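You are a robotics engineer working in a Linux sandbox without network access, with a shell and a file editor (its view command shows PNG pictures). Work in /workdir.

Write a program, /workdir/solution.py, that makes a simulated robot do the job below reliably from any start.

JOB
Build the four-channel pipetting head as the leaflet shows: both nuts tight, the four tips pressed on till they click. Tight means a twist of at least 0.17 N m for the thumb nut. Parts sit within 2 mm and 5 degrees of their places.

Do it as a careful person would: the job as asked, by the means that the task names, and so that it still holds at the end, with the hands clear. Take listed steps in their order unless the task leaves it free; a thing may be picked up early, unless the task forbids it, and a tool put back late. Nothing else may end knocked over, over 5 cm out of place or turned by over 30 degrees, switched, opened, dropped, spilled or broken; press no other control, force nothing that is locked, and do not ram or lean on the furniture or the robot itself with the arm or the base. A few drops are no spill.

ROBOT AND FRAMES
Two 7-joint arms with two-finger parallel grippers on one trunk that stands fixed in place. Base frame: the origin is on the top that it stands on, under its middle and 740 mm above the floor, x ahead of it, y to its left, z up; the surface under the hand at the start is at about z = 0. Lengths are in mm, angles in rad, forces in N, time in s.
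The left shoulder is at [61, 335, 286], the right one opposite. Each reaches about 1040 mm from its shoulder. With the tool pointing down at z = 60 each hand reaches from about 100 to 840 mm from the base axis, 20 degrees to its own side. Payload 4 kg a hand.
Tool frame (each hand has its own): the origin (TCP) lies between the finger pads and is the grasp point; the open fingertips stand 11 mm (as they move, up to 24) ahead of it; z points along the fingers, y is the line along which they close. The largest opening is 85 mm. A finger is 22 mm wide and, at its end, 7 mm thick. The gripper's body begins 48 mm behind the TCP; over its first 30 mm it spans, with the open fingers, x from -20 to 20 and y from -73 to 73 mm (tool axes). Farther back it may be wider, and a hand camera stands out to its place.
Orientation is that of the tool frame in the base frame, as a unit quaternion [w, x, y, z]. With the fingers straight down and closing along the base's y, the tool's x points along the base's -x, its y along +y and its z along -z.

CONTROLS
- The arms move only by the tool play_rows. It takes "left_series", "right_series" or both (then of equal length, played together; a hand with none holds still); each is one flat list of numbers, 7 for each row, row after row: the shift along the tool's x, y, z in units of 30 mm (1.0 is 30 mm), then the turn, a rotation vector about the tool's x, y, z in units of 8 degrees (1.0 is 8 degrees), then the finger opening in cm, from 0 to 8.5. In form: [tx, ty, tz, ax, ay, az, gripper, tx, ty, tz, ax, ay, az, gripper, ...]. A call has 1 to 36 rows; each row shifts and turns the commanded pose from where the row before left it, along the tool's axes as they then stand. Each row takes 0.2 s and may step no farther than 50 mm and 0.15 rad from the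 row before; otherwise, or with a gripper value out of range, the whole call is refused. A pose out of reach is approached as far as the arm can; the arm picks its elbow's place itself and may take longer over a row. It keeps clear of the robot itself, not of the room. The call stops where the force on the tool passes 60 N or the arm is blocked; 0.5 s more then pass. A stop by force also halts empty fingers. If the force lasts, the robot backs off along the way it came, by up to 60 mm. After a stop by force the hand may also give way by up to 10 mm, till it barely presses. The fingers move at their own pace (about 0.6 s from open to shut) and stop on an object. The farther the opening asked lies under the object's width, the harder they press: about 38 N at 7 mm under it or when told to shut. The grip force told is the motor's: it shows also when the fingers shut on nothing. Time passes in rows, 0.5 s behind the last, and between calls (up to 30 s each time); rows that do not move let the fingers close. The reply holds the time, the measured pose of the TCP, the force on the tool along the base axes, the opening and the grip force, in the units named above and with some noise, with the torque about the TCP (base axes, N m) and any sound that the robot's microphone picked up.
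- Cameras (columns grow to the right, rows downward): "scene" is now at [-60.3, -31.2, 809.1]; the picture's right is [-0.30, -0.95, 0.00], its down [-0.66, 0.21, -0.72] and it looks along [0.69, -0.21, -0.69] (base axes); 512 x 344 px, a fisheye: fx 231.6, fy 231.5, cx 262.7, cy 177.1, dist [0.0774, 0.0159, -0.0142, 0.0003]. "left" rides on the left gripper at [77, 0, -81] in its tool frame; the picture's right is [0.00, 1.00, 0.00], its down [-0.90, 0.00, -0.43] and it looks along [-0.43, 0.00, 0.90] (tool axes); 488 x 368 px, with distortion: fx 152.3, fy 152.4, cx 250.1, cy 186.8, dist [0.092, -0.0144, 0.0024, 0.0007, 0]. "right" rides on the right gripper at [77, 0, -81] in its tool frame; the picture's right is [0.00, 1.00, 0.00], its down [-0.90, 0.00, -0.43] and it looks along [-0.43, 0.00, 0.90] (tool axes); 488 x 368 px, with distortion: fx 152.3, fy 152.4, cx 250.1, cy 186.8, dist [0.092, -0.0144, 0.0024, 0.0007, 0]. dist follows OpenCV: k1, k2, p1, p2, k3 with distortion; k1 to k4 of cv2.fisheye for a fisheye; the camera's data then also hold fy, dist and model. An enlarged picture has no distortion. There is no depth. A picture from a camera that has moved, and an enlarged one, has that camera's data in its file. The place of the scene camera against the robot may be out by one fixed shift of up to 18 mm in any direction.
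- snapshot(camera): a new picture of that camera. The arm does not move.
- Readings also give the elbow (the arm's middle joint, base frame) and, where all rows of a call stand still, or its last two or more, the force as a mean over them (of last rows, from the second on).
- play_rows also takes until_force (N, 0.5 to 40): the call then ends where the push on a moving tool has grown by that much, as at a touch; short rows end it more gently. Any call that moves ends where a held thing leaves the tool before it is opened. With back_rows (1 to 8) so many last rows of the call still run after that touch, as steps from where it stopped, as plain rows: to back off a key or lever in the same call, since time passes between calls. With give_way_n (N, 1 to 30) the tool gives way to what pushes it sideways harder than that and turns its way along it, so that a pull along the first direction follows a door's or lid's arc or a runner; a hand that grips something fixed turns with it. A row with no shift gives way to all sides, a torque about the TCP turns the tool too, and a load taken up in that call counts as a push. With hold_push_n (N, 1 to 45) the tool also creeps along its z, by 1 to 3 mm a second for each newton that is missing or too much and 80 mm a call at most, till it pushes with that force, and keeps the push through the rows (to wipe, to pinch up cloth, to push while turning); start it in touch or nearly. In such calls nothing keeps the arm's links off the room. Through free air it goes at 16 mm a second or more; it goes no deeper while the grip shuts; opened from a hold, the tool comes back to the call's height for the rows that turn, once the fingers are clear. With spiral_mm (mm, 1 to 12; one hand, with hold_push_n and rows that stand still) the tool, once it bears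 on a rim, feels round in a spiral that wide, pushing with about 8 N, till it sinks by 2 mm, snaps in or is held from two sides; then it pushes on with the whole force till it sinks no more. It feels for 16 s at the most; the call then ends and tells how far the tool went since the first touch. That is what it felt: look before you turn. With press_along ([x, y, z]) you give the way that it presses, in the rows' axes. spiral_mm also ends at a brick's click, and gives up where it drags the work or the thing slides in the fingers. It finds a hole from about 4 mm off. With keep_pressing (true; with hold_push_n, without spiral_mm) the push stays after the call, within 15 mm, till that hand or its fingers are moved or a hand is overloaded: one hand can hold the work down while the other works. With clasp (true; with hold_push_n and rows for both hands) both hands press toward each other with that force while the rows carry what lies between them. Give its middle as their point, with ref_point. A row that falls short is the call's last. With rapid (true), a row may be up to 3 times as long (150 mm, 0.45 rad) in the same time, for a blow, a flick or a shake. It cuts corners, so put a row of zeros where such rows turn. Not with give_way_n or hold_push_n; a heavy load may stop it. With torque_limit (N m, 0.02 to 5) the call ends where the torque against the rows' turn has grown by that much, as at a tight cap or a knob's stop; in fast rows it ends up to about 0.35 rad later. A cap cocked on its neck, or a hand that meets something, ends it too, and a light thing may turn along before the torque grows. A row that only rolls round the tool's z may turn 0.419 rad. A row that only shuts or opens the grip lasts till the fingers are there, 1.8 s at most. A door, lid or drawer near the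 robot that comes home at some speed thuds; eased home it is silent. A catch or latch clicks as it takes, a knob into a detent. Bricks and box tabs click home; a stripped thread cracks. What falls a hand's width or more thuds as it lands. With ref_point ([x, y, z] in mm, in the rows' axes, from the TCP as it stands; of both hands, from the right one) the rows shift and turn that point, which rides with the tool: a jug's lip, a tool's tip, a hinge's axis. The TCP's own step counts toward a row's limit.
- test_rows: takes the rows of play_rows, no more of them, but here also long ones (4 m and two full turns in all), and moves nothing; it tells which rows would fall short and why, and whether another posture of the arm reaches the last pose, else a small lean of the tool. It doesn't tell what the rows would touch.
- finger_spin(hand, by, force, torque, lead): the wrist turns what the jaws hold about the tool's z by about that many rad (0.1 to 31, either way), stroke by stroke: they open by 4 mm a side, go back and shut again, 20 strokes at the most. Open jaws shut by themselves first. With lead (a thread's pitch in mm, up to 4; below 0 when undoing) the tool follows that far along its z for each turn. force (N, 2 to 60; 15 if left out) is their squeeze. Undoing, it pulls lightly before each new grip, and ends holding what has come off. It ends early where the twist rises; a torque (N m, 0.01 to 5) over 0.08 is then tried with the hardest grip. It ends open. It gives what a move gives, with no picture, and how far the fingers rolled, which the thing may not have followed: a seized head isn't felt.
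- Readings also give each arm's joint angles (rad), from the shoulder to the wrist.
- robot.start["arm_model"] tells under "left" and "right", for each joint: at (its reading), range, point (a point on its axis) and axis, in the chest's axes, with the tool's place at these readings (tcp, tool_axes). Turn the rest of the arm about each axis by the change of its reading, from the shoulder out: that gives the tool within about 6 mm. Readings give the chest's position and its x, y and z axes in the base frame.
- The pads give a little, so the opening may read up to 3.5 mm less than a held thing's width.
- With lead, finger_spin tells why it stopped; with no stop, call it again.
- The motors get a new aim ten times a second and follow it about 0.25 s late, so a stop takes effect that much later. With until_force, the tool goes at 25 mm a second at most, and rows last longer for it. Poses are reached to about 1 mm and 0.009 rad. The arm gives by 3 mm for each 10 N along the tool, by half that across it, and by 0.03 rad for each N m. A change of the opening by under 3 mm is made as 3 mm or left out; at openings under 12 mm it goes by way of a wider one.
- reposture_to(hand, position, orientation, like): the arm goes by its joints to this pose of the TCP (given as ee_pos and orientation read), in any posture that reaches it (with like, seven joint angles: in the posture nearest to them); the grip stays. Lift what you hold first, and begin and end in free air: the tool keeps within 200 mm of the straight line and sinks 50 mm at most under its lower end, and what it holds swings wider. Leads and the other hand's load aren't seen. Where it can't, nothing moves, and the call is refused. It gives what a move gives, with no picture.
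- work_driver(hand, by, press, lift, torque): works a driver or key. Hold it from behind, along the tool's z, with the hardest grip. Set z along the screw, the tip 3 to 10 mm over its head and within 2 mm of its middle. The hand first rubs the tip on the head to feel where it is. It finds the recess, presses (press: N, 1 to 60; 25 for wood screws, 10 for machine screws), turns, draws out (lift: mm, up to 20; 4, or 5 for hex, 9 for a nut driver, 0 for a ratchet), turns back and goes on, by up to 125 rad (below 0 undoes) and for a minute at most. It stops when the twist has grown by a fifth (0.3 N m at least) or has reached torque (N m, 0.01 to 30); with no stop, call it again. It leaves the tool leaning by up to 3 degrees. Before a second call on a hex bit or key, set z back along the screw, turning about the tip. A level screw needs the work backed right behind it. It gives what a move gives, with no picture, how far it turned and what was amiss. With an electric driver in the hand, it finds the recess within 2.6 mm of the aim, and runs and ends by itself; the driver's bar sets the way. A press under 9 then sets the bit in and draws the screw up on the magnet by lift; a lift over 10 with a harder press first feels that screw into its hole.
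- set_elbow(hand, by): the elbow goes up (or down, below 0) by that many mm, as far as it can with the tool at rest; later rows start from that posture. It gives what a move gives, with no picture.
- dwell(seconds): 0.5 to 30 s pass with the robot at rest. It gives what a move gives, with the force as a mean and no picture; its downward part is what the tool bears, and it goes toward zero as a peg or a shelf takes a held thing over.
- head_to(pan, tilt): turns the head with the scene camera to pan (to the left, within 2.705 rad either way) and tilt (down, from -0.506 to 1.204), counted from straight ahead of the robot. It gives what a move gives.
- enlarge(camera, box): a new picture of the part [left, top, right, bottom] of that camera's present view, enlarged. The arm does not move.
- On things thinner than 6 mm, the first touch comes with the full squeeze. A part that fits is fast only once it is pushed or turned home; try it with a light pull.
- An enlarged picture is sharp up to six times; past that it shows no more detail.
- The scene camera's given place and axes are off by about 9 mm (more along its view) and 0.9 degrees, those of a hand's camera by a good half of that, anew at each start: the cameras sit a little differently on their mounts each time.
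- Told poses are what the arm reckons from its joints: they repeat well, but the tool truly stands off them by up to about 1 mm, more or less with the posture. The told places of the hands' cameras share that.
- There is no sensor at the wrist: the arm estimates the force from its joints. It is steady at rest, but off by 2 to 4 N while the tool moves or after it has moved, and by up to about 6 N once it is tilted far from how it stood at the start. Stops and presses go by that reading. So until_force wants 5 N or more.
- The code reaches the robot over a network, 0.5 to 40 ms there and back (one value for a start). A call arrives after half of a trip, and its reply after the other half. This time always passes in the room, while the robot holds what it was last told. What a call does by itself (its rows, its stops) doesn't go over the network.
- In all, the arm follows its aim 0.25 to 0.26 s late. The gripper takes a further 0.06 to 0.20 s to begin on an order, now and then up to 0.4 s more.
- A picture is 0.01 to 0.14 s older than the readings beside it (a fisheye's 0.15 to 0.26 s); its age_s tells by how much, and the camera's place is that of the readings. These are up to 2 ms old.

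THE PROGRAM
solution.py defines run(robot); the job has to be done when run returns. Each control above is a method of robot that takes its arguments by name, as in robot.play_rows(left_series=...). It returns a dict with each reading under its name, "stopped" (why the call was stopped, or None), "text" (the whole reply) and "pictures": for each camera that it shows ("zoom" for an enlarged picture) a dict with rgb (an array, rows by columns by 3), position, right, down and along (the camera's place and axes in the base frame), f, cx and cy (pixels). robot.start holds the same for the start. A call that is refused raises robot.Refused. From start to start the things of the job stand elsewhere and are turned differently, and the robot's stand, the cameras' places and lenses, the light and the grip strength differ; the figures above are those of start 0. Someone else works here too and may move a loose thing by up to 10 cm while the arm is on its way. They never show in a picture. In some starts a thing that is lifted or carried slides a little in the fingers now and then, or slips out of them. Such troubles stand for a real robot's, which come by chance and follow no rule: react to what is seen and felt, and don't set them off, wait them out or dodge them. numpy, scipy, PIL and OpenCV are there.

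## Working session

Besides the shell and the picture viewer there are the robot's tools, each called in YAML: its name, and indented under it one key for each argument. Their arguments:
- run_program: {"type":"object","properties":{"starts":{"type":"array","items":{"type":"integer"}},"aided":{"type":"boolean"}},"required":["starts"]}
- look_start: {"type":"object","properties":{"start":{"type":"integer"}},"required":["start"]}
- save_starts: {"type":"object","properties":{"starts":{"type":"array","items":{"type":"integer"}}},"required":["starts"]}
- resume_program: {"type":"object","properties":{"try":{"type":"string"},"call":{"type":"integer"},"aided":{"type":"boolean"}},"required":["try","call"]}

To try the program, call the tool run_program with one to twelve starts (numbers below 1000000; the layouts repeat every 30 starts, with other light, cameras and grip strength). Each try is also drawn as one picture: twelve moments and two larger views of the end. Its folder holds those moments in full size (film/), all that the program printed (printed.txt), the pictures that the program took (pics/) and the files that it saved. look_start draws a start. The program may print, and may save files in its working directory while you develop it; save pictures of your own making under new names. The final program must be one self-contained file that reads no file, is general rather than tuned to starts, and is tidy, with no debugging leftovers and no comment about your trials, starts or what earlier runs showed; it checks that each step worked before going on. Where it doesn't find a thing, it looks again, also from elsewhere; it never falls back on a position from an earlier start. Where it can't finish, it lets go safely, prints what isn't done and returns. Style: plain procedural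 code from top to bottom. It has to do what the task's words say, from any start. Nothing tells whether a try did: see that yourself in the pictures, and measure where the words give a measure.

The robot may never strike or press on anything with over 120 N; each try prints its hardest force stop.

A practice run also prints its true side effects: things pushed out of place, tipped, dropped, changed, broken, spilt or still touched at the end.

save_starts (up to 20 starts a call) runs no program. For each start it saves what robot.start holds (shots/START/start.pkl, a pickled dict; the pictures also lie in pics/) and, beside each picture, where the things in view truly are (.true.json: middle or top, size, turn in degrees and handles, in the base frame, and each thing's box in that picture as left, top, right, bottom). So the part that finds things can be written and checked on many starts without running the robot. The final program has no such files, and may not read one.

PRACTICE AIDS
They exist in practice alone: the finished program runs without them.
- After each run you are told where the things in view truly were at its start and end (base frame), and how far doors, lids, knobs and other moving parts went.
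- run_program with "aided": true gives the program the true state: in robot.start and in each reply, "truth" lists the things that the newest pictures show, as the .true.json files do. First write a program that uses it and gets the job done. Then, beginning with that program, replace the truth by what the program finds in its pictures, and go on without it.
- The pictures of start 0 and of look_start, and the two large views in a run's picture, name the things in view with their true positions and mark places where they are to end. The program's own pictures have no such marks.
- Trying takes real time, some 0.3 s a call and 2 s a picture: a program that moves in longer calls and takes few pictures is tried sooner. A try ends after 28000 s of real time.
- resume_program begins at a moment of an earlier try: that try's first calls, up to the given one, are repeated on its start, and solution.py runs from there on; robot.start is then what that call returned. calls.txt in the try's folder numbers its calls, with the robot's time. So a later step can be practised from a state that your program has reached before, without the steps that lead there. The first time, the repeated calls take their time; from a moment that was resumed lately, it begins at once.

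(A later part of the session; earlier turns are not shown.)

```bash
cd /workdir && cat src/f_handle.py
```

```text
# ---------------------------------------------------------------- handling the parts

def span_of(kind):
    """The width of a picture that shows a part and a little around it."""
    return 250 if kind in PLATE_HOLES else 55 + height_of(kind)


def guesses(job, view, thing):
    """The poses of a thing, near the noted one, that match one picture best."""
    kind = thing.kind
    if kind in PLATE_HOLES:
        turned = [thing.pose @ spin(yaw) for yaw in np.arange(-0.09, 0.1, 0.03)]
        return [pose for _, pose in search(job, [view], kind, turned, 14, 4)]
    fallen = has_fallen(kind, thing.pose)
    poses = [resting(job, view, kind, pose) for pose in attitudes(kind, middle_of(kind, thing.pose), fallen)]
    as_noted = search(job, [view], kind, [thing.pose], 12)[0][1]
    return [as_noted, *likely_poses(job, view, kind, poses, 34 if fallen else 12, 4)]


def locate(job, views, thing):
    """The pose of a thing as two pictures show it, the second from nearer by, as (score, pose)."""
    kind, near, found = thing.kind, views[1], []
    for view, other in (views[::-1], views) if has_fallen(thing.kind, thing.pose) else (views[::-1],):
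        for pose in guesses(job, view, thing):
            pose = fit(job, [view], kind, pose, SLIDE_AND_TURN, (8, 4))[1]
            ray = unit(middle_of(kind, pose) - camera_pose(job, view)[:3, 3])
            pose = search(job, [other], kind, [pose], 14, axes=[ray])[0][1]
            found.append(fit(job, views, kind, pose, ANY_WAY, (8, 5, 3, 2, 2)))
    score, pose = best_of(found)
    pose = right_way_up(kind, pose)
    lowest, support = lowest_point(kind, pose)[2], support_under(job, pose[:3, 3])
    stored = ON_STAND if kind in PLATE_HOLES else IN_RACK.get(kind, 0) * (support > 0)
    floor = min(support, stored, key=lambda height: abs(height - lowest))
    if tilt_of(pose) < 0.3 and abs(floor - lowest) < 9:
        yaw = heading((thing.pose if kind in PROFILE else pose)[:2, 0])
        level = resting(job, near, kind, frame(middle_of(kind, pose) - height_of(kind) / 2 * UP, yaw * UP), floor)
        level = fit(job, views, kind, level, SLIDE if kind in PROFILE else SLIDE_AND_TURN, (8, 5, 3, 2))
        if level[0] > score - 0.08:
            return level
    if lowest < -3.5:  # It cannot be within the table, so it has to match on top of it.
        score, pose = fit(job, views, kind, resting(job, near, kind, pose, floor), SLIDE_AND_TURN)
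        return 0.9 * score, pose
    return score, resting(job, near, kind, pose, floor) if abs(floor - lowest) < 3.5 else pose


def examine(job, thing, hand, hover):
    """Looks at a thing from aside and from the hovering pose and notes where it is."""
    middle, others = middle_of(thing.kind, thing.pose), [other for other in job.things if other is not thing]
    asides = np.array([hover @ frame(shift) for shift in product((-35, 0, 35), (-55, 0, 55), (-70, -35))])
    eyes = (asides @ job.mount[hand])[:, :3, 3]
    parallax = size_of(unit(eyes - middle) - unit((hover @ job.mount[hand])[:3, 3] - middle))
    costs = hardship(hand, asides, job.opening[hand], job.things) + 8 * np.abs(parallax - 0.36) - asides[:, 2, 3] / 100
    costs += [room_at(others, np.linspace(middle, eye, 25)[2:]).min() < 7 for eye in eyes]
    choices = [(cost, hand, pose) for cost, pose in zip(costs, asides)]
    try:
        go_to_easiest(job, choices)
    except Trouble:
        travel(job, hand, hover)
        go_to_easiest(job, choices)
    views = [look_at(job, hand, middle, span_of(thing.kind) + 20)]
    travel(job, hand, hover)
    views.append(look_at(job, hand, middle, span_of(thing.kind)))
    score, pose = locate(job, views, thing)
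    error = (middle_of(thing.kind, pose) - middle) * [1, 1, 0]
    as_expected = size_of(error) < 9 and abs(tilt_of(pose) - tilt_of(thing.pose)) < 0.2
    if score < (0.35 if has_fallen(thing.kind, pose) else 0.24 if as_expected else 0.38):
        doubt(job, thing)
        raise Trouble(f"the {NAME[thing.kind]} is not where it was")
    if thing.seen_by == "scene" and as_expected:
        for other in others:
            if other.seen_by == "scene" and size_of(other.pose[:3, 3] - middle) < 130:
                other.pose = shifted(other.pose, error)
    thing.pose, thing.seen_by, thing.looks = pose, hand, thing.looks + 1


def settled(kind, hold):
    """The hold once the pads have drawn the part into their middle plane."""
    height = np.clip(apply(inverse(hold), 12 * UP)[2], *GRIP[kind][1:3])
    return hold_at(kind, lean_of(hold), apply(hold, height * UP)[::2], height)


def is_gripping(job, hand, kind):
    return -4 < job.reading[hand + "_opening"] - GRIP[kind][0] < 2.5


def picture_of_held(job):
    """A picture of the held part, with the camera's place in the tool frame. The part slides up and down in it."""
    held = job.held
    view = look_at(job, held.hand, middle_of(held.kind, measured(job, held.hand) @ held.hold), span_of(held.kind))
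    view.told, view.stress = inverse(measured(job, held.hand)) @ view.told, 3.0
    return view


def slid_hold(job, views, knocked):
    """The hold that the pictures show, if it is clearly another than the one noted; else None. A part that has
    only been carried can have slid downward; one that has knocked against something can also have turned."""
    kind, hold = job.held.kind, job.held.hold
    x, y, z = np.eye(3)
    down = unit(-measured(job, job.held.hand)[2, :3] * [1, 0, 1])
    noted = search(job, views, kind, [hold], 0.9, axes=[x, y])[0][0]
    if knocked:
        poses = [frame(14 * z, lean * y) @ frame(-14 * z) @ hold for lean in np.arange(-0.6, 0.61, 0.05)]
        rough = search(job, views, kind, poses, 16, 6, axes=[z], pitch=0.7)
        free = twists([x, 0.5 * y, 3 * z], [0.1 * y])
    else:
        rough = search(job, views, kind, [shifted(hold, 8 * down)], 8, 3, axes=[down], pitch=0.5)
        free = twists([0.1 * x, 0.3 * y, 3 * down])
    score, seen = best_of(fit(job, views, kind, pose, free) for _, pose in rough)
    return settled(kind, seen) if score > max(0.3, 1.25 * noted) else None


def check_hold(job, knocked):
    """Checks that the part is still in the fingers and follows it if it has slid, once a second picture against
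    another background agrees. Tells whether it has slid."""
    held = job.held
    if not is_gripping(job, held.hand, held.kind):
        raise Trouble(f"the {NAME[held.kind]} has slipped out")
    views, here = [picture_of_held(job)], job.aim[held.hand]
    if slid_hold(job, views, knocked) is None:
        return False
    go_to_easiest(job, [(0, held.hand, shifted(here @ frame((0, aside, 0)), 30 * UP)) for aside in (40, -40, 0)])
    hold = slid_hold(job, views + [picture_of_held(job)], knocked)
    travel(job, held.hand, here)
    if hold is not None:
        held.hold = hold
    return hold is not None


def withdraw(job, hand, kind):
    """Opens the fingers and draws them back."""
    set_fingers(job, hand, GRIP[kind][0] + SPARE)
    job.held = None
    move(job, hand, swing(hand, job.aim[hand], job.aim[hand] @ frame(-HOVER * UP), 14.0), 3)


def grasp(job, thing, hand, pose):
    """Grips a thing at this pose of the tool and lifts it."""
    kind = thing.kind
    travel(job, hand, pose @ frame(-HOVER * UP), 0)
    arrived = feel_toward(job, hand, pose, 9, 4.0) < 3
    if arrived:
        set_fingers(job, hand, GRIP[kind][0] - 7)
    lose(job, thing)
    if not arrived or not is_gripping(job, hand, kind):
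        job.barred[hand].append(pose)
        withdraw(job, hand, kind)
        raise Trouble(f"the fingers did not get round the {NAME[kind]}")
    job.held = SimpleNamespace(kind=kind, hand=hand, hold=settled(kind, inverse(measured(job, hand)) @ thing.pose))
    move(job, hand, swing(hand, job.aim[hand], shifted(job.aim[hand], 25 * UP), 8.0))


def pick_up(job, things, seat):
    """Takes up the handiest of the things and gives the plan that it was gripped for; None if none can be gripped."""
    looked = None
    for _ in range(14):
        plans = []
        for thing in sorted(things, key=lambda thing: (thing is not looked, tilt_of(thing.pose) > 0.1)):
            plans += filter(None, [best_plan(job, thing, seat)])
            if plans and (plans[-1].cost < 3.5 or thing is looked):
                break
        if not plans:
            return None
        plan = min(plans, key=lambda plan: plan.cost)
        thing, hand, hover = plan.thing, plan.hand, plan.grasp @ frame(-HOVER * UP)
        job.opening[hand] = GRIP[thing.kind][0] + SPARE
        if not route(job, hand, hover, plan.grasp):
            job.barred[hand].append(plan.grasp)
        elif looked is thing and thing.seen_by == hand and size_of(hover[:3, 3] - job.aim[hand][:3, 3]) < 40:
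            grasp(job, thing, hand, plan.grasp)
            return plan
        else:
            job.barred[hand].append(plan.grasp)  # It stays barred if the look goes wrong.
            examine(job, thing, hand, hover)
            job.barred[hand].pop()
            looked = thing
    return None


def carry_over(job, goals, height, knocked=False):
    """Carries the held part to this height over the easiest of the goals, and gives the pose it is to have there."""
    held = job.held
    for _ in range(3):
        choices = tool_poses(job, held.hand, held.kind, held.hold, goals, job.things)[:24:3]
        pose = next((pose for _, pose in choices if route(job, held.hand, shifted(pose, height * UP), pose)), None)
        if pose is None:
            break
        goal = pose @ held.hold
        travel(job, held.hand, shifted(pose, height * UP))
        if not check_hold(job, knocked) or abs(lean_of(held.hold) - lean_of(inverse(pose) @ goal)) < 0.1:
            return goal
    raise Trouble(f"the {NAME[held.kind]} cannot be put there as it is held")


def set_down(job, goals):
    """Puts the held part down at one of the goals on the table."""
    held = job.held
    goal = carry_over(job, goals, 25)
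    move(job, held.hand, steps(job.aim[held.hand], shifted(goal, 12 * UP) @ inverse(held.hold), 6.0))
    feel_toward(job, held.hand, shifted(goal, -0.7 * UP) @ inverse(held.hold), 8, 2.0)
    pose = right_way_up(held.kind, measured(job, held.hand) @ held.hold)
    if held.kind in FALLS_BACK and tilt_of(pose) < 0.8:
        pose = frame(pose[:3, 3])
    thing = add_thing(job, held.kind, shifted(pose, -lowest_point(held.kind, pose)[2] * UP), held.hand)
    withdraw(job, held.hand, held.kind)
    if score_at(job, held.hand, held.kind, thing.pose, 5) < 0.3:
        lose(job, thing)


def nudge(job, thing):
    """Slides a part that no grip can reach a little way, to be looked for anew. Tells whether it could."""
    job.opening = dict.fromkeys(HANDS, 0.0)
    for _, hand, start, shift in pushes(job, thing)[:12]:
        if route(job, hand, shifted(start, HOVER * UP), start):
            travel(job, hand, shifted(start, HOVER * UP))
            if feel_toward(job, hand, start, 8) < 2:
                feel_toward(job, hand, shifted(start, shift), 12)
            lose(job, thing)
            move(job, hand, steps(job.aim[hand], shifted(job.aim[hand], HOVER * UP), 8.0))
            return True
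    return False


def foot_height(job):
    return (measured(job, job.held.hand) @ job.held.hold)[2, 3]


def slide_in(job, seat):
    """Lowers the held part into its place; where it is stopped, it tries a little to each side in turn."""
    held = job.held
    hand, kind = held.hand, held.kind
    clear, above = height_of("base") + 12 - SEAT[kind], MOUTH[kind] + 10 - SEAT[kind]
    depth = SEAT[kind] + FIRST_TOUCH.get(kind, 0)
    step = 1.1 if kind == "piston" else 1.6
    offsets = [(0, 0), (0, 0)] + [(ring * step, turn * np.pi / 3 + ring / 2) for ring in (1, 2) for turn in range(6)]
    for count, (radius, angle) in enumerate(offsets):
        if count % 3 == 1 or count == 0:
            goal = carry_over(job, [(0, seat)], clear, count > 0)
        pose = shifted(goal, radius * toward(angle)) @ inverse(held.hold)
        move(job, hand, swing(hand, job.aim[hand], shifted(pose, above * UP), 20.0), 2)
        feel_toward(job, hand, shifted(pose, (FIRST_TOUCH.get(kind, 0) - 2.5) * UP), 9)
        if not is_gripping(job, hand, kind):
            raise Trouble(f"the {NAME[kind]} has slipped out")
        if foot_height(job) < depth + min(8, 0.6 * (MOUTH[kind] - depth)):
            if foot_height(job) > depth + 1.5:
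                feel_toward(job, hand, shifted(pose, (FIRST_TOUCH.get(kind, 0) - 2.5) * UP), 12, 1.5)
            return
        move(job, hand, steps(job.aim[hand], shifted(job.aim[hand], (MOUTH[kind] + 10 - foot_height(job)) * UP), 6.0))
    raise Trouble(f"the {NAME[kind]} does not go in")


def press_till_click(job):
    hand = job.held.hand
    for force in (22, 32, 40):
        if "snap" not in job.reading["text"]:
            feel_toward(job, hand, shifted(job.aim[hand], -14 * UP), force, 1.5)
    if "snap" not in job.reading["text"] and not 0 < SEAT["tip"] + 1.2 - foot_height(job) < 3:
        raise Trouble("the tip does not click")


def score_at(job, hand, kind, pose, reach):
    """How well a hand's camera shows a part within reach of a pose."""
    view = look_at(job, hand, middle_of(kind, pose), span_of(kind))
    return fit(job, [view], kind, search(job, [view], kind, [pose], reach)[0][1], twists(0.5 * np.eye(3)))[0]


def mount(job, place):
    """Puts the held part in its place, lets go of it and checks that it stays."""
    hand, kind = job.held.hand, job.held.kind
    seat = seat_of(job.base[hand], kind, place)
    slide_in(job, seat)
    if kind == "tip":
        press_till_click(job)
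    thing = add_thing(job, kind, shifted(seat, FIRST_TOUCH["nut"] * UP * (kind == "nut")))
    withdraw(job, hand, kind)
    least = 0.17 if kind == "ring" else 0.27
    if score_at(job, hand, kind, thing.pose, 1.5) < least:
        travel(job, hand, shifted(job.aim[hand], 50 * UP) @ spin(-np.copysign(1.2, roll_of(hand, job.aim[hand]))))
        if score_at(job, hand, kind, thing.pose, 1.5) < least:
            lose(job, thing)
            raise Trouble(f"the {NAME[kind]} is not in its place")


def wind_back(job, hand):
    """Turns the open hand about its axis to where the last joint has room for a whole stroke."""
    turn = -SIDE[hand] * job.reading[hand + "_joint angles"][6] - WOUND_BACK
    move(job, hand, [job.aim[hand] @ spin(share * turn) for share in np.linspace(0, 1, 3 + int(abs(turn) / 0.11))], 3)


def spin_nut(job, hand, angle, torque):
    """Turns the nut between the fingers by up to this angle. Tells whether the twist has risen to the torque."""
    wind_back(job, hand)
    job.reading = job.robot.finger_spin(hand=hand, by=angle, force=15, torque=torque, lead=THREAD_PITCH)
    job.aim[hand] = measured(job, hand)
    return "rose to the torque" in job.reading["text"]


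def tighten(job, nut, place):
    """Runs a nut down its stud till the twist has risen, gives it a last hard turn and checks that it has come down."""
    for torque in (NUT_TORQUE, NUT_TORQUE, 0.18):
        over_nut = place, 0, nut.pose[2, 3] + 28
        starts = {hand: tool_pose(hand, apply(job.base[hand], over_nut), WOUND_BACK) for hand in HANDS}
        job.opening = dict.fromkeys(HANDS, GRIP["nut"][0] + 8)
        hand = go_to_easiest(job, [(strain(hand, pose) + size_of(pose[:3, 3] - job.aim[hand][:3, 3]) / 1500, hand,
                                    shifted(pose, 30 * UP)) for hand, pose in starts.items()], 0)
        feel_toward(job, hand, starts[hand], 9)
        tight = any(spin_nut(job, hand, 16, torque) for _ in range(4))
        if tight:
            spin_nut(job, hand, 0.6, LAST_TORQUE)
        withdraw(job, hand, "nut")
        wind_back(job, hand)
        seat = seat_of(job.base[hand], "nut", place)
        view = look_at(job, hand, middle_of("nut", seat), span_of("nut"))
        nut.pose = search(job, [view], "nut", [shifted(seat, 3 * UP)], 6, axes=[UP])[0][1]
        if tight and nut.pose[2, 3] < SEAT["nut"] + 2:
            return
    raise Trouble("the thumb nut does not come tight")


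def leaning_tips(job, hand):
    """Looks at the row of tips from two sides and gives (seat, pose) for each that leans."""
    base, views, found = job.base[hand], [], []
    job.opening[hand] = 85.0
    for yaws in ((0.85, 0.85 - np.pi), (-0.85, np.pi - 0.85)):
        poses = [base @ spin(yaw) @ frame((33, 0, 250), (np.pi, 0, 0)) for yaw in yaws]
        go_to_easiest(job, [(strain(hand, pose), hand, pose) for pose in poses])
        views.append(look_at(job, hand, apply(base, 170 * UP), 150))
    about_the_foot = [[*np.cross(turn, middle_of("tip", np.eye(4))), *turn] for turn in 0.05 * np.eye(3)[:2]]
    for seat in [seat_of(base, "tip", place) for place in CHANNELS]:
        leans = [seat @ frame(turn=(x, y, 0)) for x, y in product(np.arange(-0.12, 0.121, 0.015), repeat=2)]
        rough = best_of((scores(job, views, "tip", lean, blur=2.0)[0], lean) for lean in leans)[1]
        pose = fit(job, views, "tip", rough, about_the_foot + twists(1.5 * np.eye(3)))[1]
        if tilt_of(pose) > MOST_TILT:
            found.append((seat, pose))
    return found


def ease_upright(job, hand, seat, pose):
    """Takes a leaning tip near its point and brings it upright in ever smaller circles, since it springs back."""
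    height, others = 62.0, [thing for thing in job.things if size_of(thing.pose[:3, 3] - seat[:3, 3]) > 9]
    upright = tool_poses(job, hand, "tip", hold_at("tip", 0, (0, fingertip(0) - 2), height), [(0, seat)], others)[0][1]
    lean = height * (pose[:3, 2] - UP)
    job.opening[hand] = GRIP["tip"][0] + SPARE
    travel(job, hand, shifted(upright, lean + HOVER * UP), 0)
    if feel_toward(job, hand, shifted(upright, lean), 9, 4.0) < 3:
        set_fingers(job, hand, 0.0)
        spiral = np.linspace((6, heading(lean)), (0, heading(lean) + 6 * np.pi), 32)
        play(job, hand, [shifted(upright, radius * toward(yaw)) for radius, yaw in spiral], 2)
    withdraw(job, hand, "tip")


def line_up_the_tips(job):
    """A tip stays as it clicked, so each is measured, and set straight if it leans."""
    overhead = {hand: tool_pose(hand, apply(job.base[hand], 250 * UP), 0) for hand in HANDS}
    hand = min(HANDS, key=lambda hand: strain(hand, overhead[hand]) + is_parked(job, hand) / 2)
    for _ in range(3):
        leaning = leaning_tips(job, hand)
        if not leaning:
            return
        for seat, pose in leaning:
            ease_upright(job, hand, seat, pose)
    if leaning_tips(job, hand):
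        raise Trouble("a tip still leans a little")
```

```bash
cd /workdir && cat src/g_run.py; cat dev/e24.py; cat dev/z_log.py; cat dev/z_drop.py; cat dev/b.sh
```

```text
# ---------------------------------------------------------------- the job

def begin(robot):
    """The state of the job, which all steps share."""
    job = SimpleNamespace(
        robot=robot, reading=robot.start, lens=dict(robot.start["pictures"]),
        things=[], held=None, base={},  # What is on the table, what is in a hand, where each hand has the head's foot.
        opening=dict.fromkeys(HANDS, 30.0), parking={}, ready={}, raised_at=None,
        correction={camera: np.eye(4) for camera in (*HANDS, "scene")}, table_colour={},
        first_overview=None, unchanged=None, lost_at=None,
        barred={hand: [] for hand in HANDS}, empty=[])  # Grasps that went wrong, places where nothing was.
    job.aim = {hand: measured(job, hand) for hand in HANDS}
    job.mount = {hand: inverse(job.aim[hand]) @ told_pose(job.lens[hand]) for hand in HANDS}
    add_thing(job, "table", np.eye(4))
    add_thing(job, "robot", np.eye(4))
    return job


def fit_camera(job, views, base):
    """Fits the place of a hand's camera to its pictures of the head's foot, and gives (score, pose of the foot).
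    Each picture is first matched by itself; the differences between them tell roughly where the camera sits."""
    hand = views[0].camera
    poses = [frame((*base[:2, 3], z), (heading(base[:2, 0]) + yaw) * UP)
             for yaw in (-0.03, 0, 0.03) for z in (-12, 0, 12)]
    seen = [best_of(fit(job, [view], "base", pose, SLIDE_AND_TURN + twists([15 * UP]), (8, 5, 3, 2))
                    for _, pose in search(job, [view], "base", poses, 56, 5))[1] for view in views[:3]]
    slopes = np.vstack([np.column_stack([np.eye(3)[:, :2], -camera_pose(job, view)[:3, :3]]) for view in views[:3]])
    x, y, *shift = np.linalg.lstsq(slopes, np.concatenate([pose[:3, 3] for pose in seen]), rcond=None)[0]
    job.correction[hand] = job.correction[hand] @ frame(shift)
    pose = frame((x, y, 0), (0, 0, heading(sum(seen)[:2, 0])))
    return fit(job, views, "base", pose, SLIDE_AND_TURN, (9, 7, 5, 3, 2, 2), calibrate=True)


def calibrate(job, hand):
    """Takes pictures of the head's foot from three sides and two heights, to learn where it and the camera are."""
    base = things_of(job, "base")[0].pose
    for turn in (0, 0.3, -0.3):
        views = []
        for roll, height in ((-2.05, 260), (0, 260), (2.05, 260), (2.05, 135), (0, 135), (-2.05, 135)):
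            travel(job, hand, tool_pose(hand, (*base[:2, 3], height), roll + turn))
            views.append(look_at(job, hand, base[:3, 3], 310 if height > 200 else 260))
        note_table_colour(job, views[:3])
        job.correction[hand] = np.eye(4)
        score, job.base[hand] = fit_camera(job, views, base)
        if score > 0.53:
            return
    raise Trouble(f"the {hand} camera does not show the head's foot")


def find_the_head(job):
    """Finds the head's foot and what stands round the table, and brings all three cameras to agree on it."""
    raise_the_arms(job)
    job.reading = job.robot.head_to(pan=0.0, tilt=1.1)
    job.lens["scene"] = job.robot.snapshot(camera="scene")["pictures"]["scene"]
    view = overview(job)
    note_table_colour(job, [view])
    score, pose = find_flat(job, view, "base", (350, 0), 380, 0, SLIDE_AND_TURN + twists([15 * UP]))
    if score < 0.45:
        raise Trouble("the head's foot is not to be seen")
    job.correction["scene"] = inverse(view.told) @ shifted(view.told, -pose[2, 3] * UP)
    base = add_thing(job, "base", shifted(pose, -pose[2, 3] * UP) @ spin(np.pi * (pose[:3, 1] @ pose[:3, 3] < 0)))
    find_surroundings(job, view)
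    for hand in HANDS:
        calibrate(job, hand)
    error = blend(*job.base.values(), 0.5) @ inverse(base.pose)
    job.correction["scene"] = inverse(view.told) @ error @ camera_pose(job, view)
    for thing in job.things[2:]:
        thing.pose = error @ thing.pose


def unchanged_part(view, first):
    """A stand-in for an overview, open only where it is the same as the first one and that showed nothing."""
    change = cv2.GaussianBlur(view.light - first.light, (0, 0), 1.5)
    change = reduce(np.maximum, [np.abs(channel - np.median(channel[::8, ::8])) for channel in cv2.split(change)])
    changed = cv2.dilate((change > 0.09).astype(np.uint8), np.ones((17, 17), np.uint8))
    return SimpleNamespace(camera=view.camera, told=view.told, f=view.f, centre=view.centre,
                           hidden=view.hidden | first.hidden | changed, maps={}, masked={})


def strike_off(job, view):
    """Strikes off the loose things that an overview should show and does not, and hides all the others in it."""
    hide_known(job, view, [thing for thing in job.things if not thing.seen_by])
    for thing in [thing for thing in job.things if thing.seen_by and thing.kind != "stand"]:
        shown = sample(job, view, "open", 1.0, apply(thing.pose, rim_of(thing.solids[0], 1.2))).mean() > 0.95
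        if shown and search(job, [view], thing.kind, [thing.pose], 9)[0][0] < 0.25:
            lose(job, thing)
    hide_known(job, view, job.things)


def look_in_seat(job, kind, seat):
    """A part that was lost may have fallen into its place; it is then taken out and put in properly."""
    seat = shifted(seat, FIRST_TOUCH.get(kind, 0) * UP)
    hand = hover_over(job, middle_of(kind, seat), 200)
    if score_at(job, hand, kind, seat, 2) > 0.4:
        add_thing(job, kind, seat, hand)


def sweep(job, view, centre, least):
    """Looks with the hands till nothing is missing: at the centre, where the overview shows least, and all over."""
    base = things_of(job, "base")[0].pose
    grid = apply(base, [(x, y, 0) for x in range(-440, 441, 220) for y in (-280, -90, 100, 290)])
    seen = [sample(job, job.unchanged or view, "open", 3.0, point + 70 * AROUND).mean() for point in grid]
    for point in (centre, *grid[np.argsort(size_of(grid - centre) + 500 * np.array(seen))]):
        if missing(job):
            with suppress(Trouble):
                find_missing(job, look_at(job, hover_over(job, point, 300), point, 330), least)


def survey(job, kind=None, seat=None):
    """Looks for what is missing with the scene camera, then with the hands. At first it passes over whatever has not
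    changed since the job began; at last it also accepts a faint match for the kind of part that is needed now."""
    centre = things_of(job, "base")[0].pose[:3, 3] if job.lost_at is None else job.lost_at * [1, 1, 0]
    view = overview(job)
    strike_off(job, view)
    if job.first_overview:
        job.unchanged = unchanged_part(view, job.first_overview)
        least = CLEAR_MATCH if "cylinder" in missing(job) else FAINT_MATCH
        find_missing(job, view, least)
        if kind in missing(job) and size_of((centre - seat[:3, 3])[:2]) < 30:
            look_in_seat(job, kind, seat)
        sweep(job, view, centre, least)
        job.unchanged = None
    for least in (CLEAR_MATCH, FAINT_MATCH):
        if missing(job) and (least == CLEAR_MATCH or kind and not loose(job, kind)):
            find_missing(job, view, least)
            sweep(job, view, centre, least)
    job.first_overview = job.first_overview or SimpleNamespace(light=view.light.astype(np.float16), hidden=view.hidden)
    job.lost_at = None


def free_the_hands(job):
    """After trouble: puts down what a hand still holds, or notes where it was lost."""
    held = job.held
    if held:
        play(job, held.hand, [], 5)
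        job.lost_at = measured(job, held.hand)[:3, 3]
        if not is_gripping(job, held.hand, held.kind):
            job.held = None
            return
        spots = free_spots(job, held.kind, job.things)
        lying = lying_goals(job, held.kind, spots, job.things) if abs(lean_of(held.hold)) > MOST_LEAN else []
        try:
            set_down(job, standing_goals(held.kind, spots) + [(cost + 10, pose) for cost, pose in lying])
        except Trouble:
            park(job, held.hand)
            raise


def make_room(job, thing, planner):
    """Sets aside a loose part that keeps the planner from finding a way at a thing. Tells whether there was one."""
    middle = middle_of(thing.kind, thing.pose)
    others = [other for kind in PLACES for other in loose(job, kind) if other is not thing]
    others.sort(key=lambda other: size_of(other.pose[:2, 3] - middle[:2]))
    near = [other for other in others if size_of(other.pose[:2, 3] - middle[:2]) < 150]
    needed = 0
    for count in range(len(near), 0, -1):
        rest = [other for other in job.things if not any(other is gone for gone in near[:count])]
        if not planner(SimpleNamespace(**{**vars(job), "things": rest}), thing):
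            break
        needed = count
    for other in (near[:needed][::-1] + near[needed:])[:4] if needed else ():
        plan = pick_up(job, [other], None)
        if plan:
            set_down(job, [(cost + 10 * (size_of(pose[:3, 3] - middle) < 150), pose) for cost, pose in plan.goals])
            return True
    return False


def free_up(job, thing):
    """Helps a part that cannot be gripped as it is noted: by a closer look, by making room, or by sliding it."""
    if not thing.looks:
        hand = hover_over(job, middle_of(thing.kind, thing.pose), 200)
        examine(job, thing, hand, job.aim[hand])
    elif not (make_room(job, thing, best_plan) or nudge(job, thing) or make_room(job, thing, pushes)):
        doubt(job, thing)
        raise Trouble(f"the {NAME[thing.kind]} cannot be reached")


def fit_part(job, kind, place):
    """Sees a part into its place, trying again after whatever goes wrong. What has fallen on the head goes first."""
    base = things_of(job, "base")[0]
    seat = seat_of(base.pose, kind, place)
    job.barred, job.empty = {hand: [] for hand in HANDS}, []
    for _ in range(16):
        try:
            free_the_hands(job)
            if missing(job) and (job.lost_at is not None or not loose(job, kind)):
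                survey(job, kind, seat)
            if not loose(job, kind):
                break
            in_the_way = [thing for other in PLACES for thing in loose(job, other)
                          if thing.pose[2, 3] > 25 and room_at([base], [[*thing.pose[:2, 3], 4]])[0] < 0]
            things = in_the_way or loose(job, kind)
            plan = pick_up(job, things, None if in_the_way else seat)
            if plan is None:
                free_up(job, things[0])
            elif plan.direct:
                mount(job, place)
                return
            else:
                set_down(job, plan.goals)
        except (Trouble, job.robot.Refused) as trouble:
            print(f"Trying again: {trouble}.")
    raise Trouble(f"a {NAME[kind]} could not be {'fitted' if loose(job, kind) else 'found'}")


def clear_the_hands(job):
    """Puts down what is still held, if need be straight under the hand, and parks both arms."""
    errors = (Trouble, job.robot.Refused)
    with suppress(*errors):
        free_the_hands(job)
    if job.held:
        with suppress(*errors):
            feel_toward(job, job.held.hand, shifted(job.aim[job.held.hand], -foot_height(job) * UP), 9)
            withdraw(job, job.held.hand, job.held.kind)
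    for hand in job.parking:
        with suppress(*errors):
            park(job, hand)


def run(robot):
    job = begin(robot)
    steps_left = [(kind, place) for kind, places in PLACES.items() for place in places]
    try:
        find_the_head(job)
        survey(job)
        while steps_left:
            kind, place = steps_left[0]
            fit_part(job, kind, place)
            if kind == "nut":
                tighten(job, job.things[-1], place)
            if (kind, place) == ("tip", CHANNELS[-1]):
                line_up_the_tips(job)
            steps_left.pop(0)
        print("The pipetting head is built.")
    except (Trouble, robot.Refused) as trouble:
        print(f"Stopped: {trouble}. Not done:", ", ".join(NAME[kind] for kind, _ in steps_left))
    clear_the_hands(job)
exec(open('dev/off.py').read())
def overlap(job,views,kind,pose):
    t=0
    for v in views:
        m=np.zeros(v.hidden.shape,np.uint8)
        for s in ([(0,0,0,0,8,0,4),(0,0,0,0,12,4,14)] if kind=='nut' else SOLIDS[kind]):
            cv2.fillConvexPoly(m,cv2.convexHull(project(job,v,apply(pose,rim_of(s))).astype(np.int32)),1)
        c=picture_map(job,v,kind,1.0); t+=(c*m).sum()/np.maximum(c,m).sum()
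    return t/len(views)
rows=[]
for n in ('075','107','110','142','069','070'):
    job,D=undump(f'runs/030_start74/dbg/{n}_loc.pkl'); V=D['views']; th=D['thing']
    mid=middle_of('nut',th.pose); best=[]
    for yaw in all_round(24):
        for dx,dy in product(range(-12,13,3),repeat=2):
            p=frame((mid[0]+dx,mid[1]+dy,12),yaw*UP)@frame(turn=(0,np.pi/2,0))@frame(-7*UP)
            best.append((overlap(job,V[1:],'nut',p),p))
    out=[(s0,*fit(job,V,'nut',p,SLIDE_AND_TURN,(5,3,2))) for s0,p in best_first(best)[:6]]
    s,pose=locate(job,V,th)
    print(n,'locate %.2f iou %.2f'%(s,overlap(job,V,'nut',pose)),[('%.2f %.2f %.2f'%(a,b,overlap(job,V,'nut',p)),middle_of('nut',p).round(1),round(float(heading(p[:2,2])),2)) for a,b,p in out[:4]],flush=True)
    p=max(out,key=lambda e:e[1])[2]
    rows.append(np.hstack([cv2.resize(overlay(job,v,[('nut',p)]),(400,305)) for v in V]+[cv2.resize((255*picture_map(job,V[1],'nut',1.0)).astype('u1')[...,None].repeat(3,2),(400,305))]))
cv2.imwrite('/tmp/o.jpg',np.vstack(rows[:4])[...,::-1])


# ======== dev instrumentation
import os, time, pickle
os.makedirs('dbg', exist_ok=True)
np.set_printoptions(precision=2, suppress=True, linewidth=250)
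_D = SimpleNamespace(n=0, truth=[], job=None, t0=time.time(), calls=0, fits=[], f=open('log.txt', 'w'))
_NM = {'piston': 'piston', 'ring': 'seal ring', 'cylinder': 'cylinder', 'guide': 'guide plate', 'clamp': 'clamp plate', 'tip': 'pipette tip', 'nut': 'thumb nut'}
def _log(*a):
    print('%6.1f c%d' % (_D.job.reading.get('clock', 0) if _D.job else 0, _D.calls), *a, file=_D.f, flush=True)
_print = print
def print(*a, **k):
    _print(*a, **k)
    if 'file' not in k: _log('PRINT', *a)
def _show(job, views, items, tag, scale=1.0):
    ims = []
    for view in views:
        im = (255 * (view.rgb / 255.) ** .7).astype('u1')
        if tag.startswith('upd'): im[view.hidden > 0] //= np.array([1, 1, 2], 'u1')
        for kind, pose in items:
            if kind in ('table', 'robot', 'stand'): continue
            if apply(inverse(camera_pose(job, view)), pose[:3, 3])[2] < 30: continue
            for u, v in project(job, view, placed_outline(job, view, kind, pose, 6)[0]):
                if 0 <= u < im.shape[1] - 2 and 0 <= v < im.shape[0] - 2: im[int(v):int(v) + 2, int(u):int(u) + 2] = (255, 0, 255)
        ims.append(im)
    _D.n += 1
    name = 'dbg/%03d_%s.jpg' % (_D.n, tag)
    cv2.imwrite(name, np.hstack([cv2.resize(i, ims[0].shape[1::-1]) for i in ims])[..., ::-1], [1, 88])
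    return name[4:]
def _true(kind, pose):
    m = middle_of(kind, pose)
    c = [(size_of(m - t['centre']), t) for t in _D.truth if t['name'] == _NM.get(kind)]
    if not c: return ''
    t = min(c, key=lambda e: e[0])[1]
    return f"TRUE d={m - t['centre']} tilt {t.get('tilt')}"
def _dump(job, tag, **k):
    if not DUMP: return
    for v in k.get('views', []): v.maps = {}; v.masked = {}
    light = [(v, v.light) for v in k.get('views', [])]
    for v, _ in light: v.light = None
    pickle.dump(dict(job={a: (None if a in ('first_overview', 'unchanged') else b) for a, b in vars(job).items() if a not in ('robot', 'lens', 'reading')}, reading={a: b for a, b in job.reading.items() if a not in ('pictures', 'truth')}, truth=_D.truth, **k), open('dbg/%03d_%s.pkl' % (_D.n + 1, tag), 'wb'))
    for v, l in light: v.light = l
DUMP = True
class _Robot:
    def __init__(s, r): s._r = r; s.start = r.start; s.Refused = r.Refused
    def __getattr__(s, name):
        def call(**k):
            _D.calls += 1
            try: out = getattr(s._r, name)(**k)
            except s.Refused as e:
                _log('REFUSED', name, str(e)[:200]); raise
            if out.get('truth'): _D.truth = out['truth']
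            text = out.get('text', '')
            heard = [l for l in text.split('\n') if 'heard' in l]
            if heard or out.get('stopped') and 'as much as was asked' not in out['stopped']: _log('   ', name, 'stopped:', out.get('stopped'), *heard)
            if name == 'test_rows' and 'short' in text: _log('    test_rows', text[:260].replace('\n', ' '))
            if name in ('finger_spin', 'set_elbow', 'reposture_to'):
                h = k['hand']; _log('   ', name, h, out['clock'], np.array(out.get(h + '_joint angles')), out.get(h + '_ee_pos'), *[l for l in text.split('\n') if l.startswith(('fingers', 'strokes'))])
            return out
        return call
def _wrap(name):
    def deco(f):
        old = globals()[name]
        globals()[name] = lambda *a, **k: f(old, *a, **k)
    return deco
@_wrap('begin')
def _(old, robot):
    _D.job = old(_Robot(robot)); return _D.job
@_wrap('fit')
def _(old, job, views, kind, pose, free, *a, **k):
    if k.get('calibrate'): _dump(job, 'calib', views=views, pose=pose)
    out = old(job, views, kind, pose, free, *a, **k); _D.last = (views, kind, out); _D.fits = _D.fits[-8:] + [out]
    if k.get('calibrate'):
        c = job.correction[views[0].camera]
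        _log('calib', views[0].camera, '%.2f' % out[0], out[1][:3, 3], '%.4f' % heading(out[1][:2, 0]), c[:3, 3], turn_of(c) * 1000, _show(job, views, [(kind, out[1])], 'calib'))
    return out
@_wrap('strike_off')
def _(old, job, view):
    before = list(job.things); _dump(job, 'ovw', views=[view]); _D.before = before; old(job, view)
@_wrap('find_missing')
def _(old, job, view, least):
    before = getattr(_D, 'before', None) or list(job.things); _D.before = None; t0 = time.time()
    if view.camera != 'scene': _dump(job, 'upd', views=[view])
    old(job, view, least)
    _log('update', view.camera, least, 'masked' if job.unchanged else '', 'gone', [(t.kind, t.pose[:3, 3]) for t in before if not any(t is u for u in job.things)], 'missing', missing(job), _show(job, [view], [(t.kind, t.pose) for t in job.things], 'upd'), '%.0fs' % (time.time() - t0))
    new = [t for t in job.things if not any(t is u for u in before)]
    if len(new) < 8:
        for t in new: _log('    new', t.kind, t.pose[:3, 3], 'tilt %.2f' % tilt_of(t.pose), _true(t.kind, t.pose))
@_wrap('nudge')
def _(old, job, thing):
    _log('NUDGE', thing.kind, thing.pose[:3, 3]); _dump(job, 'nudge', thing=thing); return old(job, thing)
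@_wrap('locate')
def _(old, job, views, thing):
    _dump(job, 'loc', views=views, thing=thing); s, p = old(job, views, thing)
    _log('locate', thing.kind, views[0].camera, '%.2f' % s, p[:3, 3], 'tilt %.2f' % tilt_of(p), 'moved', middle_of(thing.kind, p) - middle_of(thing.kind, thing.pose), _true(thing.kind, p), _show(job, views, [(thing.kind, p)], 'loc'))
    return s, p
@_wrap('slid_hold')
def _(old, job, views, knocked):
    k, hold, tool = job.held.kind, job.held.hold, measured(job, job.held.hand); _dump(job, 'held', views=views, hold=hold)
    _D.fits = []; r = old(job, views, knocked); s, h = best_of(_D.fits)
    _log('  held', len(views), '%.2f' % search(job, views, k, [hold], 0.9, axes=np.eye(3)[:2])[0][0], '%.2f' % s, 'd', h[:3, 3] - hold[:3, 3], 'dlean %.3f' % (lean_of(h) - lean_of(hold)), 'open', job.reading[job.held.hand + '_opening'], _true(k, tool @ hold), _show(job, views, [(k, h)], 'held'))
    return r
@_wrap('check_hold')
def _(old, job, knocked):
    b = job.held.hold; r = old(job, knocked)
    if r: _log('  SLID', job.held.hold[:3, 3] - b[:3, 3], '%.3f' % (lean_of(job.held.hold) - lean_of(b)))
    return r
@_wrap('move')
def _(old, job, hand, path, rest=0):
    try: old(job, hand, path, rest)
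    except Trouble:
        _log('  MOVEFAIL', hand, 'at', measured(job, hand)[:3, 3], 'goal', path[-1][:3, 3], turn_of(inverse(path[-1]) @ measured(job, hand)), np.array(job.reading[hand + '_joint angles']), [l for l in job.reading['text'].split('\n') if not l.startswith(('left_', 'right_', 'chest', 'head', 'clock'))]); raise
@_wrap('grasp')
def _(old, job, thing, hand, pose):
    h = inverse(pose) @ thing.pose
    _log('grasp', thing.kind, hand, 'hold', h[:3, 3], 'lean %.2f tilt %.2f roll %.2f strain %.2f' % (lean_of(h), np.pi - tilt_of(pose), roll_of(hand, pose), strain(hand, pose)))
    return old(job, thing, hand, pose)
@_wrap('feel_toward')
def _(old, job, hand, goal, force, *a):
    r = old(job, hand, goal, force, *a); m = measured(job, hand)
    _log('  feel', force, 'touch' if job.reading['stopped'] else '', 'off', m[:3, 3] - goal[:3, 3], 'F', job.reading[hand + '_ft_force'], 'foot %.1f' % foot_height(job) if job.held else '')
    return r
@_wrap('score_at')
def _(old, job, hand, kind, seat, reach):
    r = old(job, hand, kind, seat, reach); views, _, (s, p) = _D.last; _dump(job, 'seat', views=views, kind=kind, seat=seat)
    _log('seat', kind, '%.2f' % s, p[:3, 3] - seat[:3, 3], _true(kind, seat), _show(job, views, [(kind, p)], 'seat'), 'real %.0f' % (time.time() - _D.t0))
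    return r
@_wrap('tighten')
def _(old, job, nut, place):
    try: old(job, nut, place)
    finally: _log('tightened', nut.pose[:3, 3], _true('nut', nut.pose))
@_wrap('set_down')
def _(old, job, goals):
    old(job, goals); t = job.things[-1]; _log('set_down', t.kind, t.pose[:3, 3], '%.2f' % tilt_of(t.pose))
@_wrap('best_plan')
def _(old, job, thing, seat=None):
    t = time.time(); p = old(job, thing, seat)
    if p is None or not p.direct or time.time() - t > 3: _log('  plan', thing.kind, thing.pose[:3, 3], p and (p.hand, round(p.cost, 1), p.direct), '%.0fs' % (time.time() - t))
    return p
@_wrap('leaning_tips')
def _(old, job, hand):
    r = old(job, hand); views = _D.last[0]; _dump(job, 'tips', views=views)
    for (s, p), place in zip(_D.fits[-4:], CHANNELS):
        seat = seat_of(job.base[hand], 'tip', place)
        _log('  tip', '%.2f' % s, middle_of('tip', p) - middle_of('tip', seat), 'tilt %.1f' % np.degrees(tilt_of(p)), _true('tip', p))
    _log('leaning', len(r), hand, _show(job, views, [('tip', p) for s, p in _D.fits[-4:]], 'tips'))
    return r

# ======== dev: simulated slips
_X = SimpleNamespace(rng=None, rows=None, p={'piston': .2, 'tip': .3, 'guide': .3, 'clamp': .3, 'nut': .3, 'cylinder': .2, 'ring': .1}, n={})
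@_wrap('grasp')
def _(old, job, thing, hand, pose):
    if _X.rng is None: _X.rng = np.random.default_rng(int(abs(job.base['left'][0, 3] * 1e4)))
    _X.rows = None
    if _X.rng.random() < _X.p[thing.kind] and _X.n.get(thing.kind, 0) < 2: _X.rows = int(_X.rng.integers(3, 22))
    return old(job, thing, hand, pose)
@_wrap('move')
def _(old, job, hand, path, rest=0):
    if _X.rows is not None and job.held and job.held.hand == hand:
        if _X.rows >= len(path): _X.rows -= len(path)
        else:
            k, _X.rows = _X.rows, None
            _X.n[job.held.kind] = _X.n.get(job.held.kind, 0) + 1
            if k: play(job, hand, path[:k])
            shut = job.opening[hand]; job.opening[hand] = shut + 14
            _log('DROP', job.held.kind, (measured(job, hand) @ job.held.hold)[:3, 3])
            play(job, hand, path[k:k + 2], 3); set_fingers(job, hand, shut)
            raise Trouble('simulated slip')
    return old(job, hand, path, rest)
#!/bin/bash
cat "$@" > /workdir/solution.py
```

```bash
cd /workdir && cat dev/off.py dev/e10.py dev/e18.py dev/ed.py; nproc; time python3 dev/e24.py
```

```text
# offline harness
import glob,pickle,sys,time,os
for f in sorted(glob.glob('/workdir/src/*.py')): exec(compile(open(f).read(),f,'exec'))
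np.set_printoptions(precision=2,suppress=True,linewidth=200)
def overlay(job,view,items,scale=1.0,gamma=.7):
    im=cv2.resize((255*(view.rgb/255.)**gamma).astype('u1'),None,fx=scale,fy=scale,interpolation=cv2.INTER_CUBIC)
    for kind,pose in items:
        if kind in ('table','robot','stand'): continue
        P=placed_outline(job,view,kind,pose,4)[0]
        for u,v in (project(job,view,P)+.5)*scale-.5:
            if 0<=u<im.shape[1]-1 and 0<=v<im.shape[0]-1: im[int(v):int(v)+2,int(u):int(u)+2]=(255,0,255)
    return im
def load(n):
    L=pickle.load(open(glob.glob(f'/workdir/runs/01[56]_start{n}/survey.pkl')[0],'rb'))
    job=SimpleNamespace(reading=L['reading'],things=[],correction={c:np.eye(4) for c in ('scene','left','right')},table_colour={},aim={},opening={h:40 for h in HANDS},held=None)
    view=stitch([make_view(t['rgb'],'scene',told_pose(t),t['f'],(t['cx'],t['cy'])) for t in L['tiles']])
    note_table_colour(job,[view])
    add_thing(job,'table',np.eye(4));add_thing(job,'robot',np.eye(4))
    return L,job,view
def undump(path):
    D=pickle.load(open(glob.glob(path)[0],'rb')); job=SimpleNamespace(**{**dict(first_overview=None,unchanged=None,empty=[]),**D['job']},reading=D['reading'])
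    for v in D.get('views',[]): v.light=make_view(v.rgb,v.camera,v.told,v.f,v.centre).light; v.stress=getattr(v,'stress',0.)
    for t in job.things+[D.get('thing',job)]: t.looks=getattr(t,'looks',int(getattr(t,'examined',0)))
    return job,D
# re-run locate on all loc dumps, compare with truth
exec(open('dev/off.py').read())
NM={'piston':'piston','ring':'seal ring','cylinder':'cylinder','guide':'guide plate','clamp':'clamp plate','tip':'pipette tip','nut':'thumb nut'}
for p in sorted(glob.glob(sys.argv[1])):
    job,D=undump(p); th=D['thing']
    if th.kind not in sys.argv[2].split(','): continue
    s,pose=locate(job,D['views'],th); m=middle_of(th.kind,pose)
    c=[m-t['centre'] for t in D['truth'] if t['name']==NM[th.kind]]; c=[e for e in c if size_of(e)<15]
    print(p[5:16],p[-11:-8],th.kind,'%.2f'%s,pose[:3,3],'tilt %.2f'%tilt_of(pose),c[0] if c else '')
# re-run locate on one dump and draw
exec(open('dev/off.py').read())
NM={'piston':'piston','ring':'seal ring','cylinder':'cylinder','guide':'guide plate','clamp':'clamp plate','tip':'pipette tip','nut':'thumb nut'}
rows=[]
for p in sys.argv[1:]:
    job,D=undump(p); th=D['thing']
    s,pose=locate(job,D['views'],th); m=middle_of(th.kind,pose)
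    print(p,s,pose[:3,3],pose[:3,2],[(t['centre'],t.get('tilt'),t.get('turn')) for t in D['truth'] if t['name']==NM[th.kind] and size_of(m-t['centre'])<40])
    rows.append(np.hstack([cv2.resize(overlay(job,v,[(th.kind,pose)]),(600,600)) for v in D['views']]))
cv2.imwrite('/tmp/o.jpg',np.vstack(rows)[...,::-1])
def sub(f,a,b,c=1):
    s=open(f).read(); assert a in s,(f,a); open(f,'w').write(s.replace(a,b,c))
def between(f,start,end,new):
    s=open(f).read(); i=s.index(start); j=s.index(end,i) if end else len(s); open(f,'w').write(s[:i]+new+s[j:])
A,B,C,D,E_,F,G=['/workdir/src/'+n for n in('a_head.py','b_motion.py','c_vision.py','d_survey.py','e_plan.py','f_handle.py','g_run.py')]
2
075 locate 0.27 iou 0.49 [('0.89 0.45 0.86', array([334. , -95.4,  12. ]), 1.58), ('0.83 0.01 0.77', array([333.4, -94.9,  12. ]), 1.31), ('0.80 0.10 0.76', array([334. , -95.1,  12. ]), -1.58), ('0.79 0.31 0.77', array([336.2, -95.3,  12. ]), 1.57)]
107 locate 0.26 iou 0.53 [('0.75 -0.02 0.74', array([331.5, -96.8,  12. ]), 1.58), ('0.75 0.05 0.79', array([334.5, -96.7,  12. ]), 1.81), ('0.73 -0.00 0.73', array([335.3, -96.7,  12. ]), 1.57), ('0.71 0.02 0.75', array([332.1, -96.8,  12. ]), 1.82)]
110 locate 0.25 iou 0.51 [('0.85 0.45 0.89', array([334.2, -92.5,  12. ]), 1.51), ('0.81 0.14 0.84', array([334.5, -92.3,  12. ]), 1.37), ('0.78 0.05 0.77', array([334.3, -92.5,  12. ]), -1.59), ('0.78 0.05 0.74', array([331.8, -92.1,  12. ]), 1.34)]
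142 locate 0.17 iou 0.50 [('0.77 0.05 0.78', array([335.3, -94.1,  12. ]), 1.82), ('0.75 0.03 0.75', array([335.4, -94.1,  12. ]), 2.07), ('0.74 0.03 0.76', array([332.2, -94.1,  12. ]), 1.6), ('0.74 0.04 0.74', array([335.7, -94.3,  12. ]), 1.58)]
069 locate 0.65 iou 0.94 [('0.95 0.63 0.94', array([ 476.9, -101.1,   12. ]), 0.5), ('0.92 0.30 0.90', array([ 476.9, -101.2,   12. ]), 0.75), ('0.91 0.35 0.91', array([ 476.9, -101.3,   12. ]), 0.32), ('0.90 0.31 0.86', array([479.6, -98.3,  12. ]), -2.37)]
070 locate 0.48 iou 0.81 [('0.83 0.08 0.73', array([ 476.8, -100.6,   12. ]), -2.88), ('0.83 0.16 0.71', array([ 476.8, -101.3,   12. ]), 0.8), ('0.83 0.47 0.80', array([ 475.7, -101.2,   12. ]), 0.51), ('0.82 0.13 0.70', array([ 476.7, -101.4,   12. ]), 1.05)]
real	0m5.214s
user	0m5.304s
sys	0m0.108s
```

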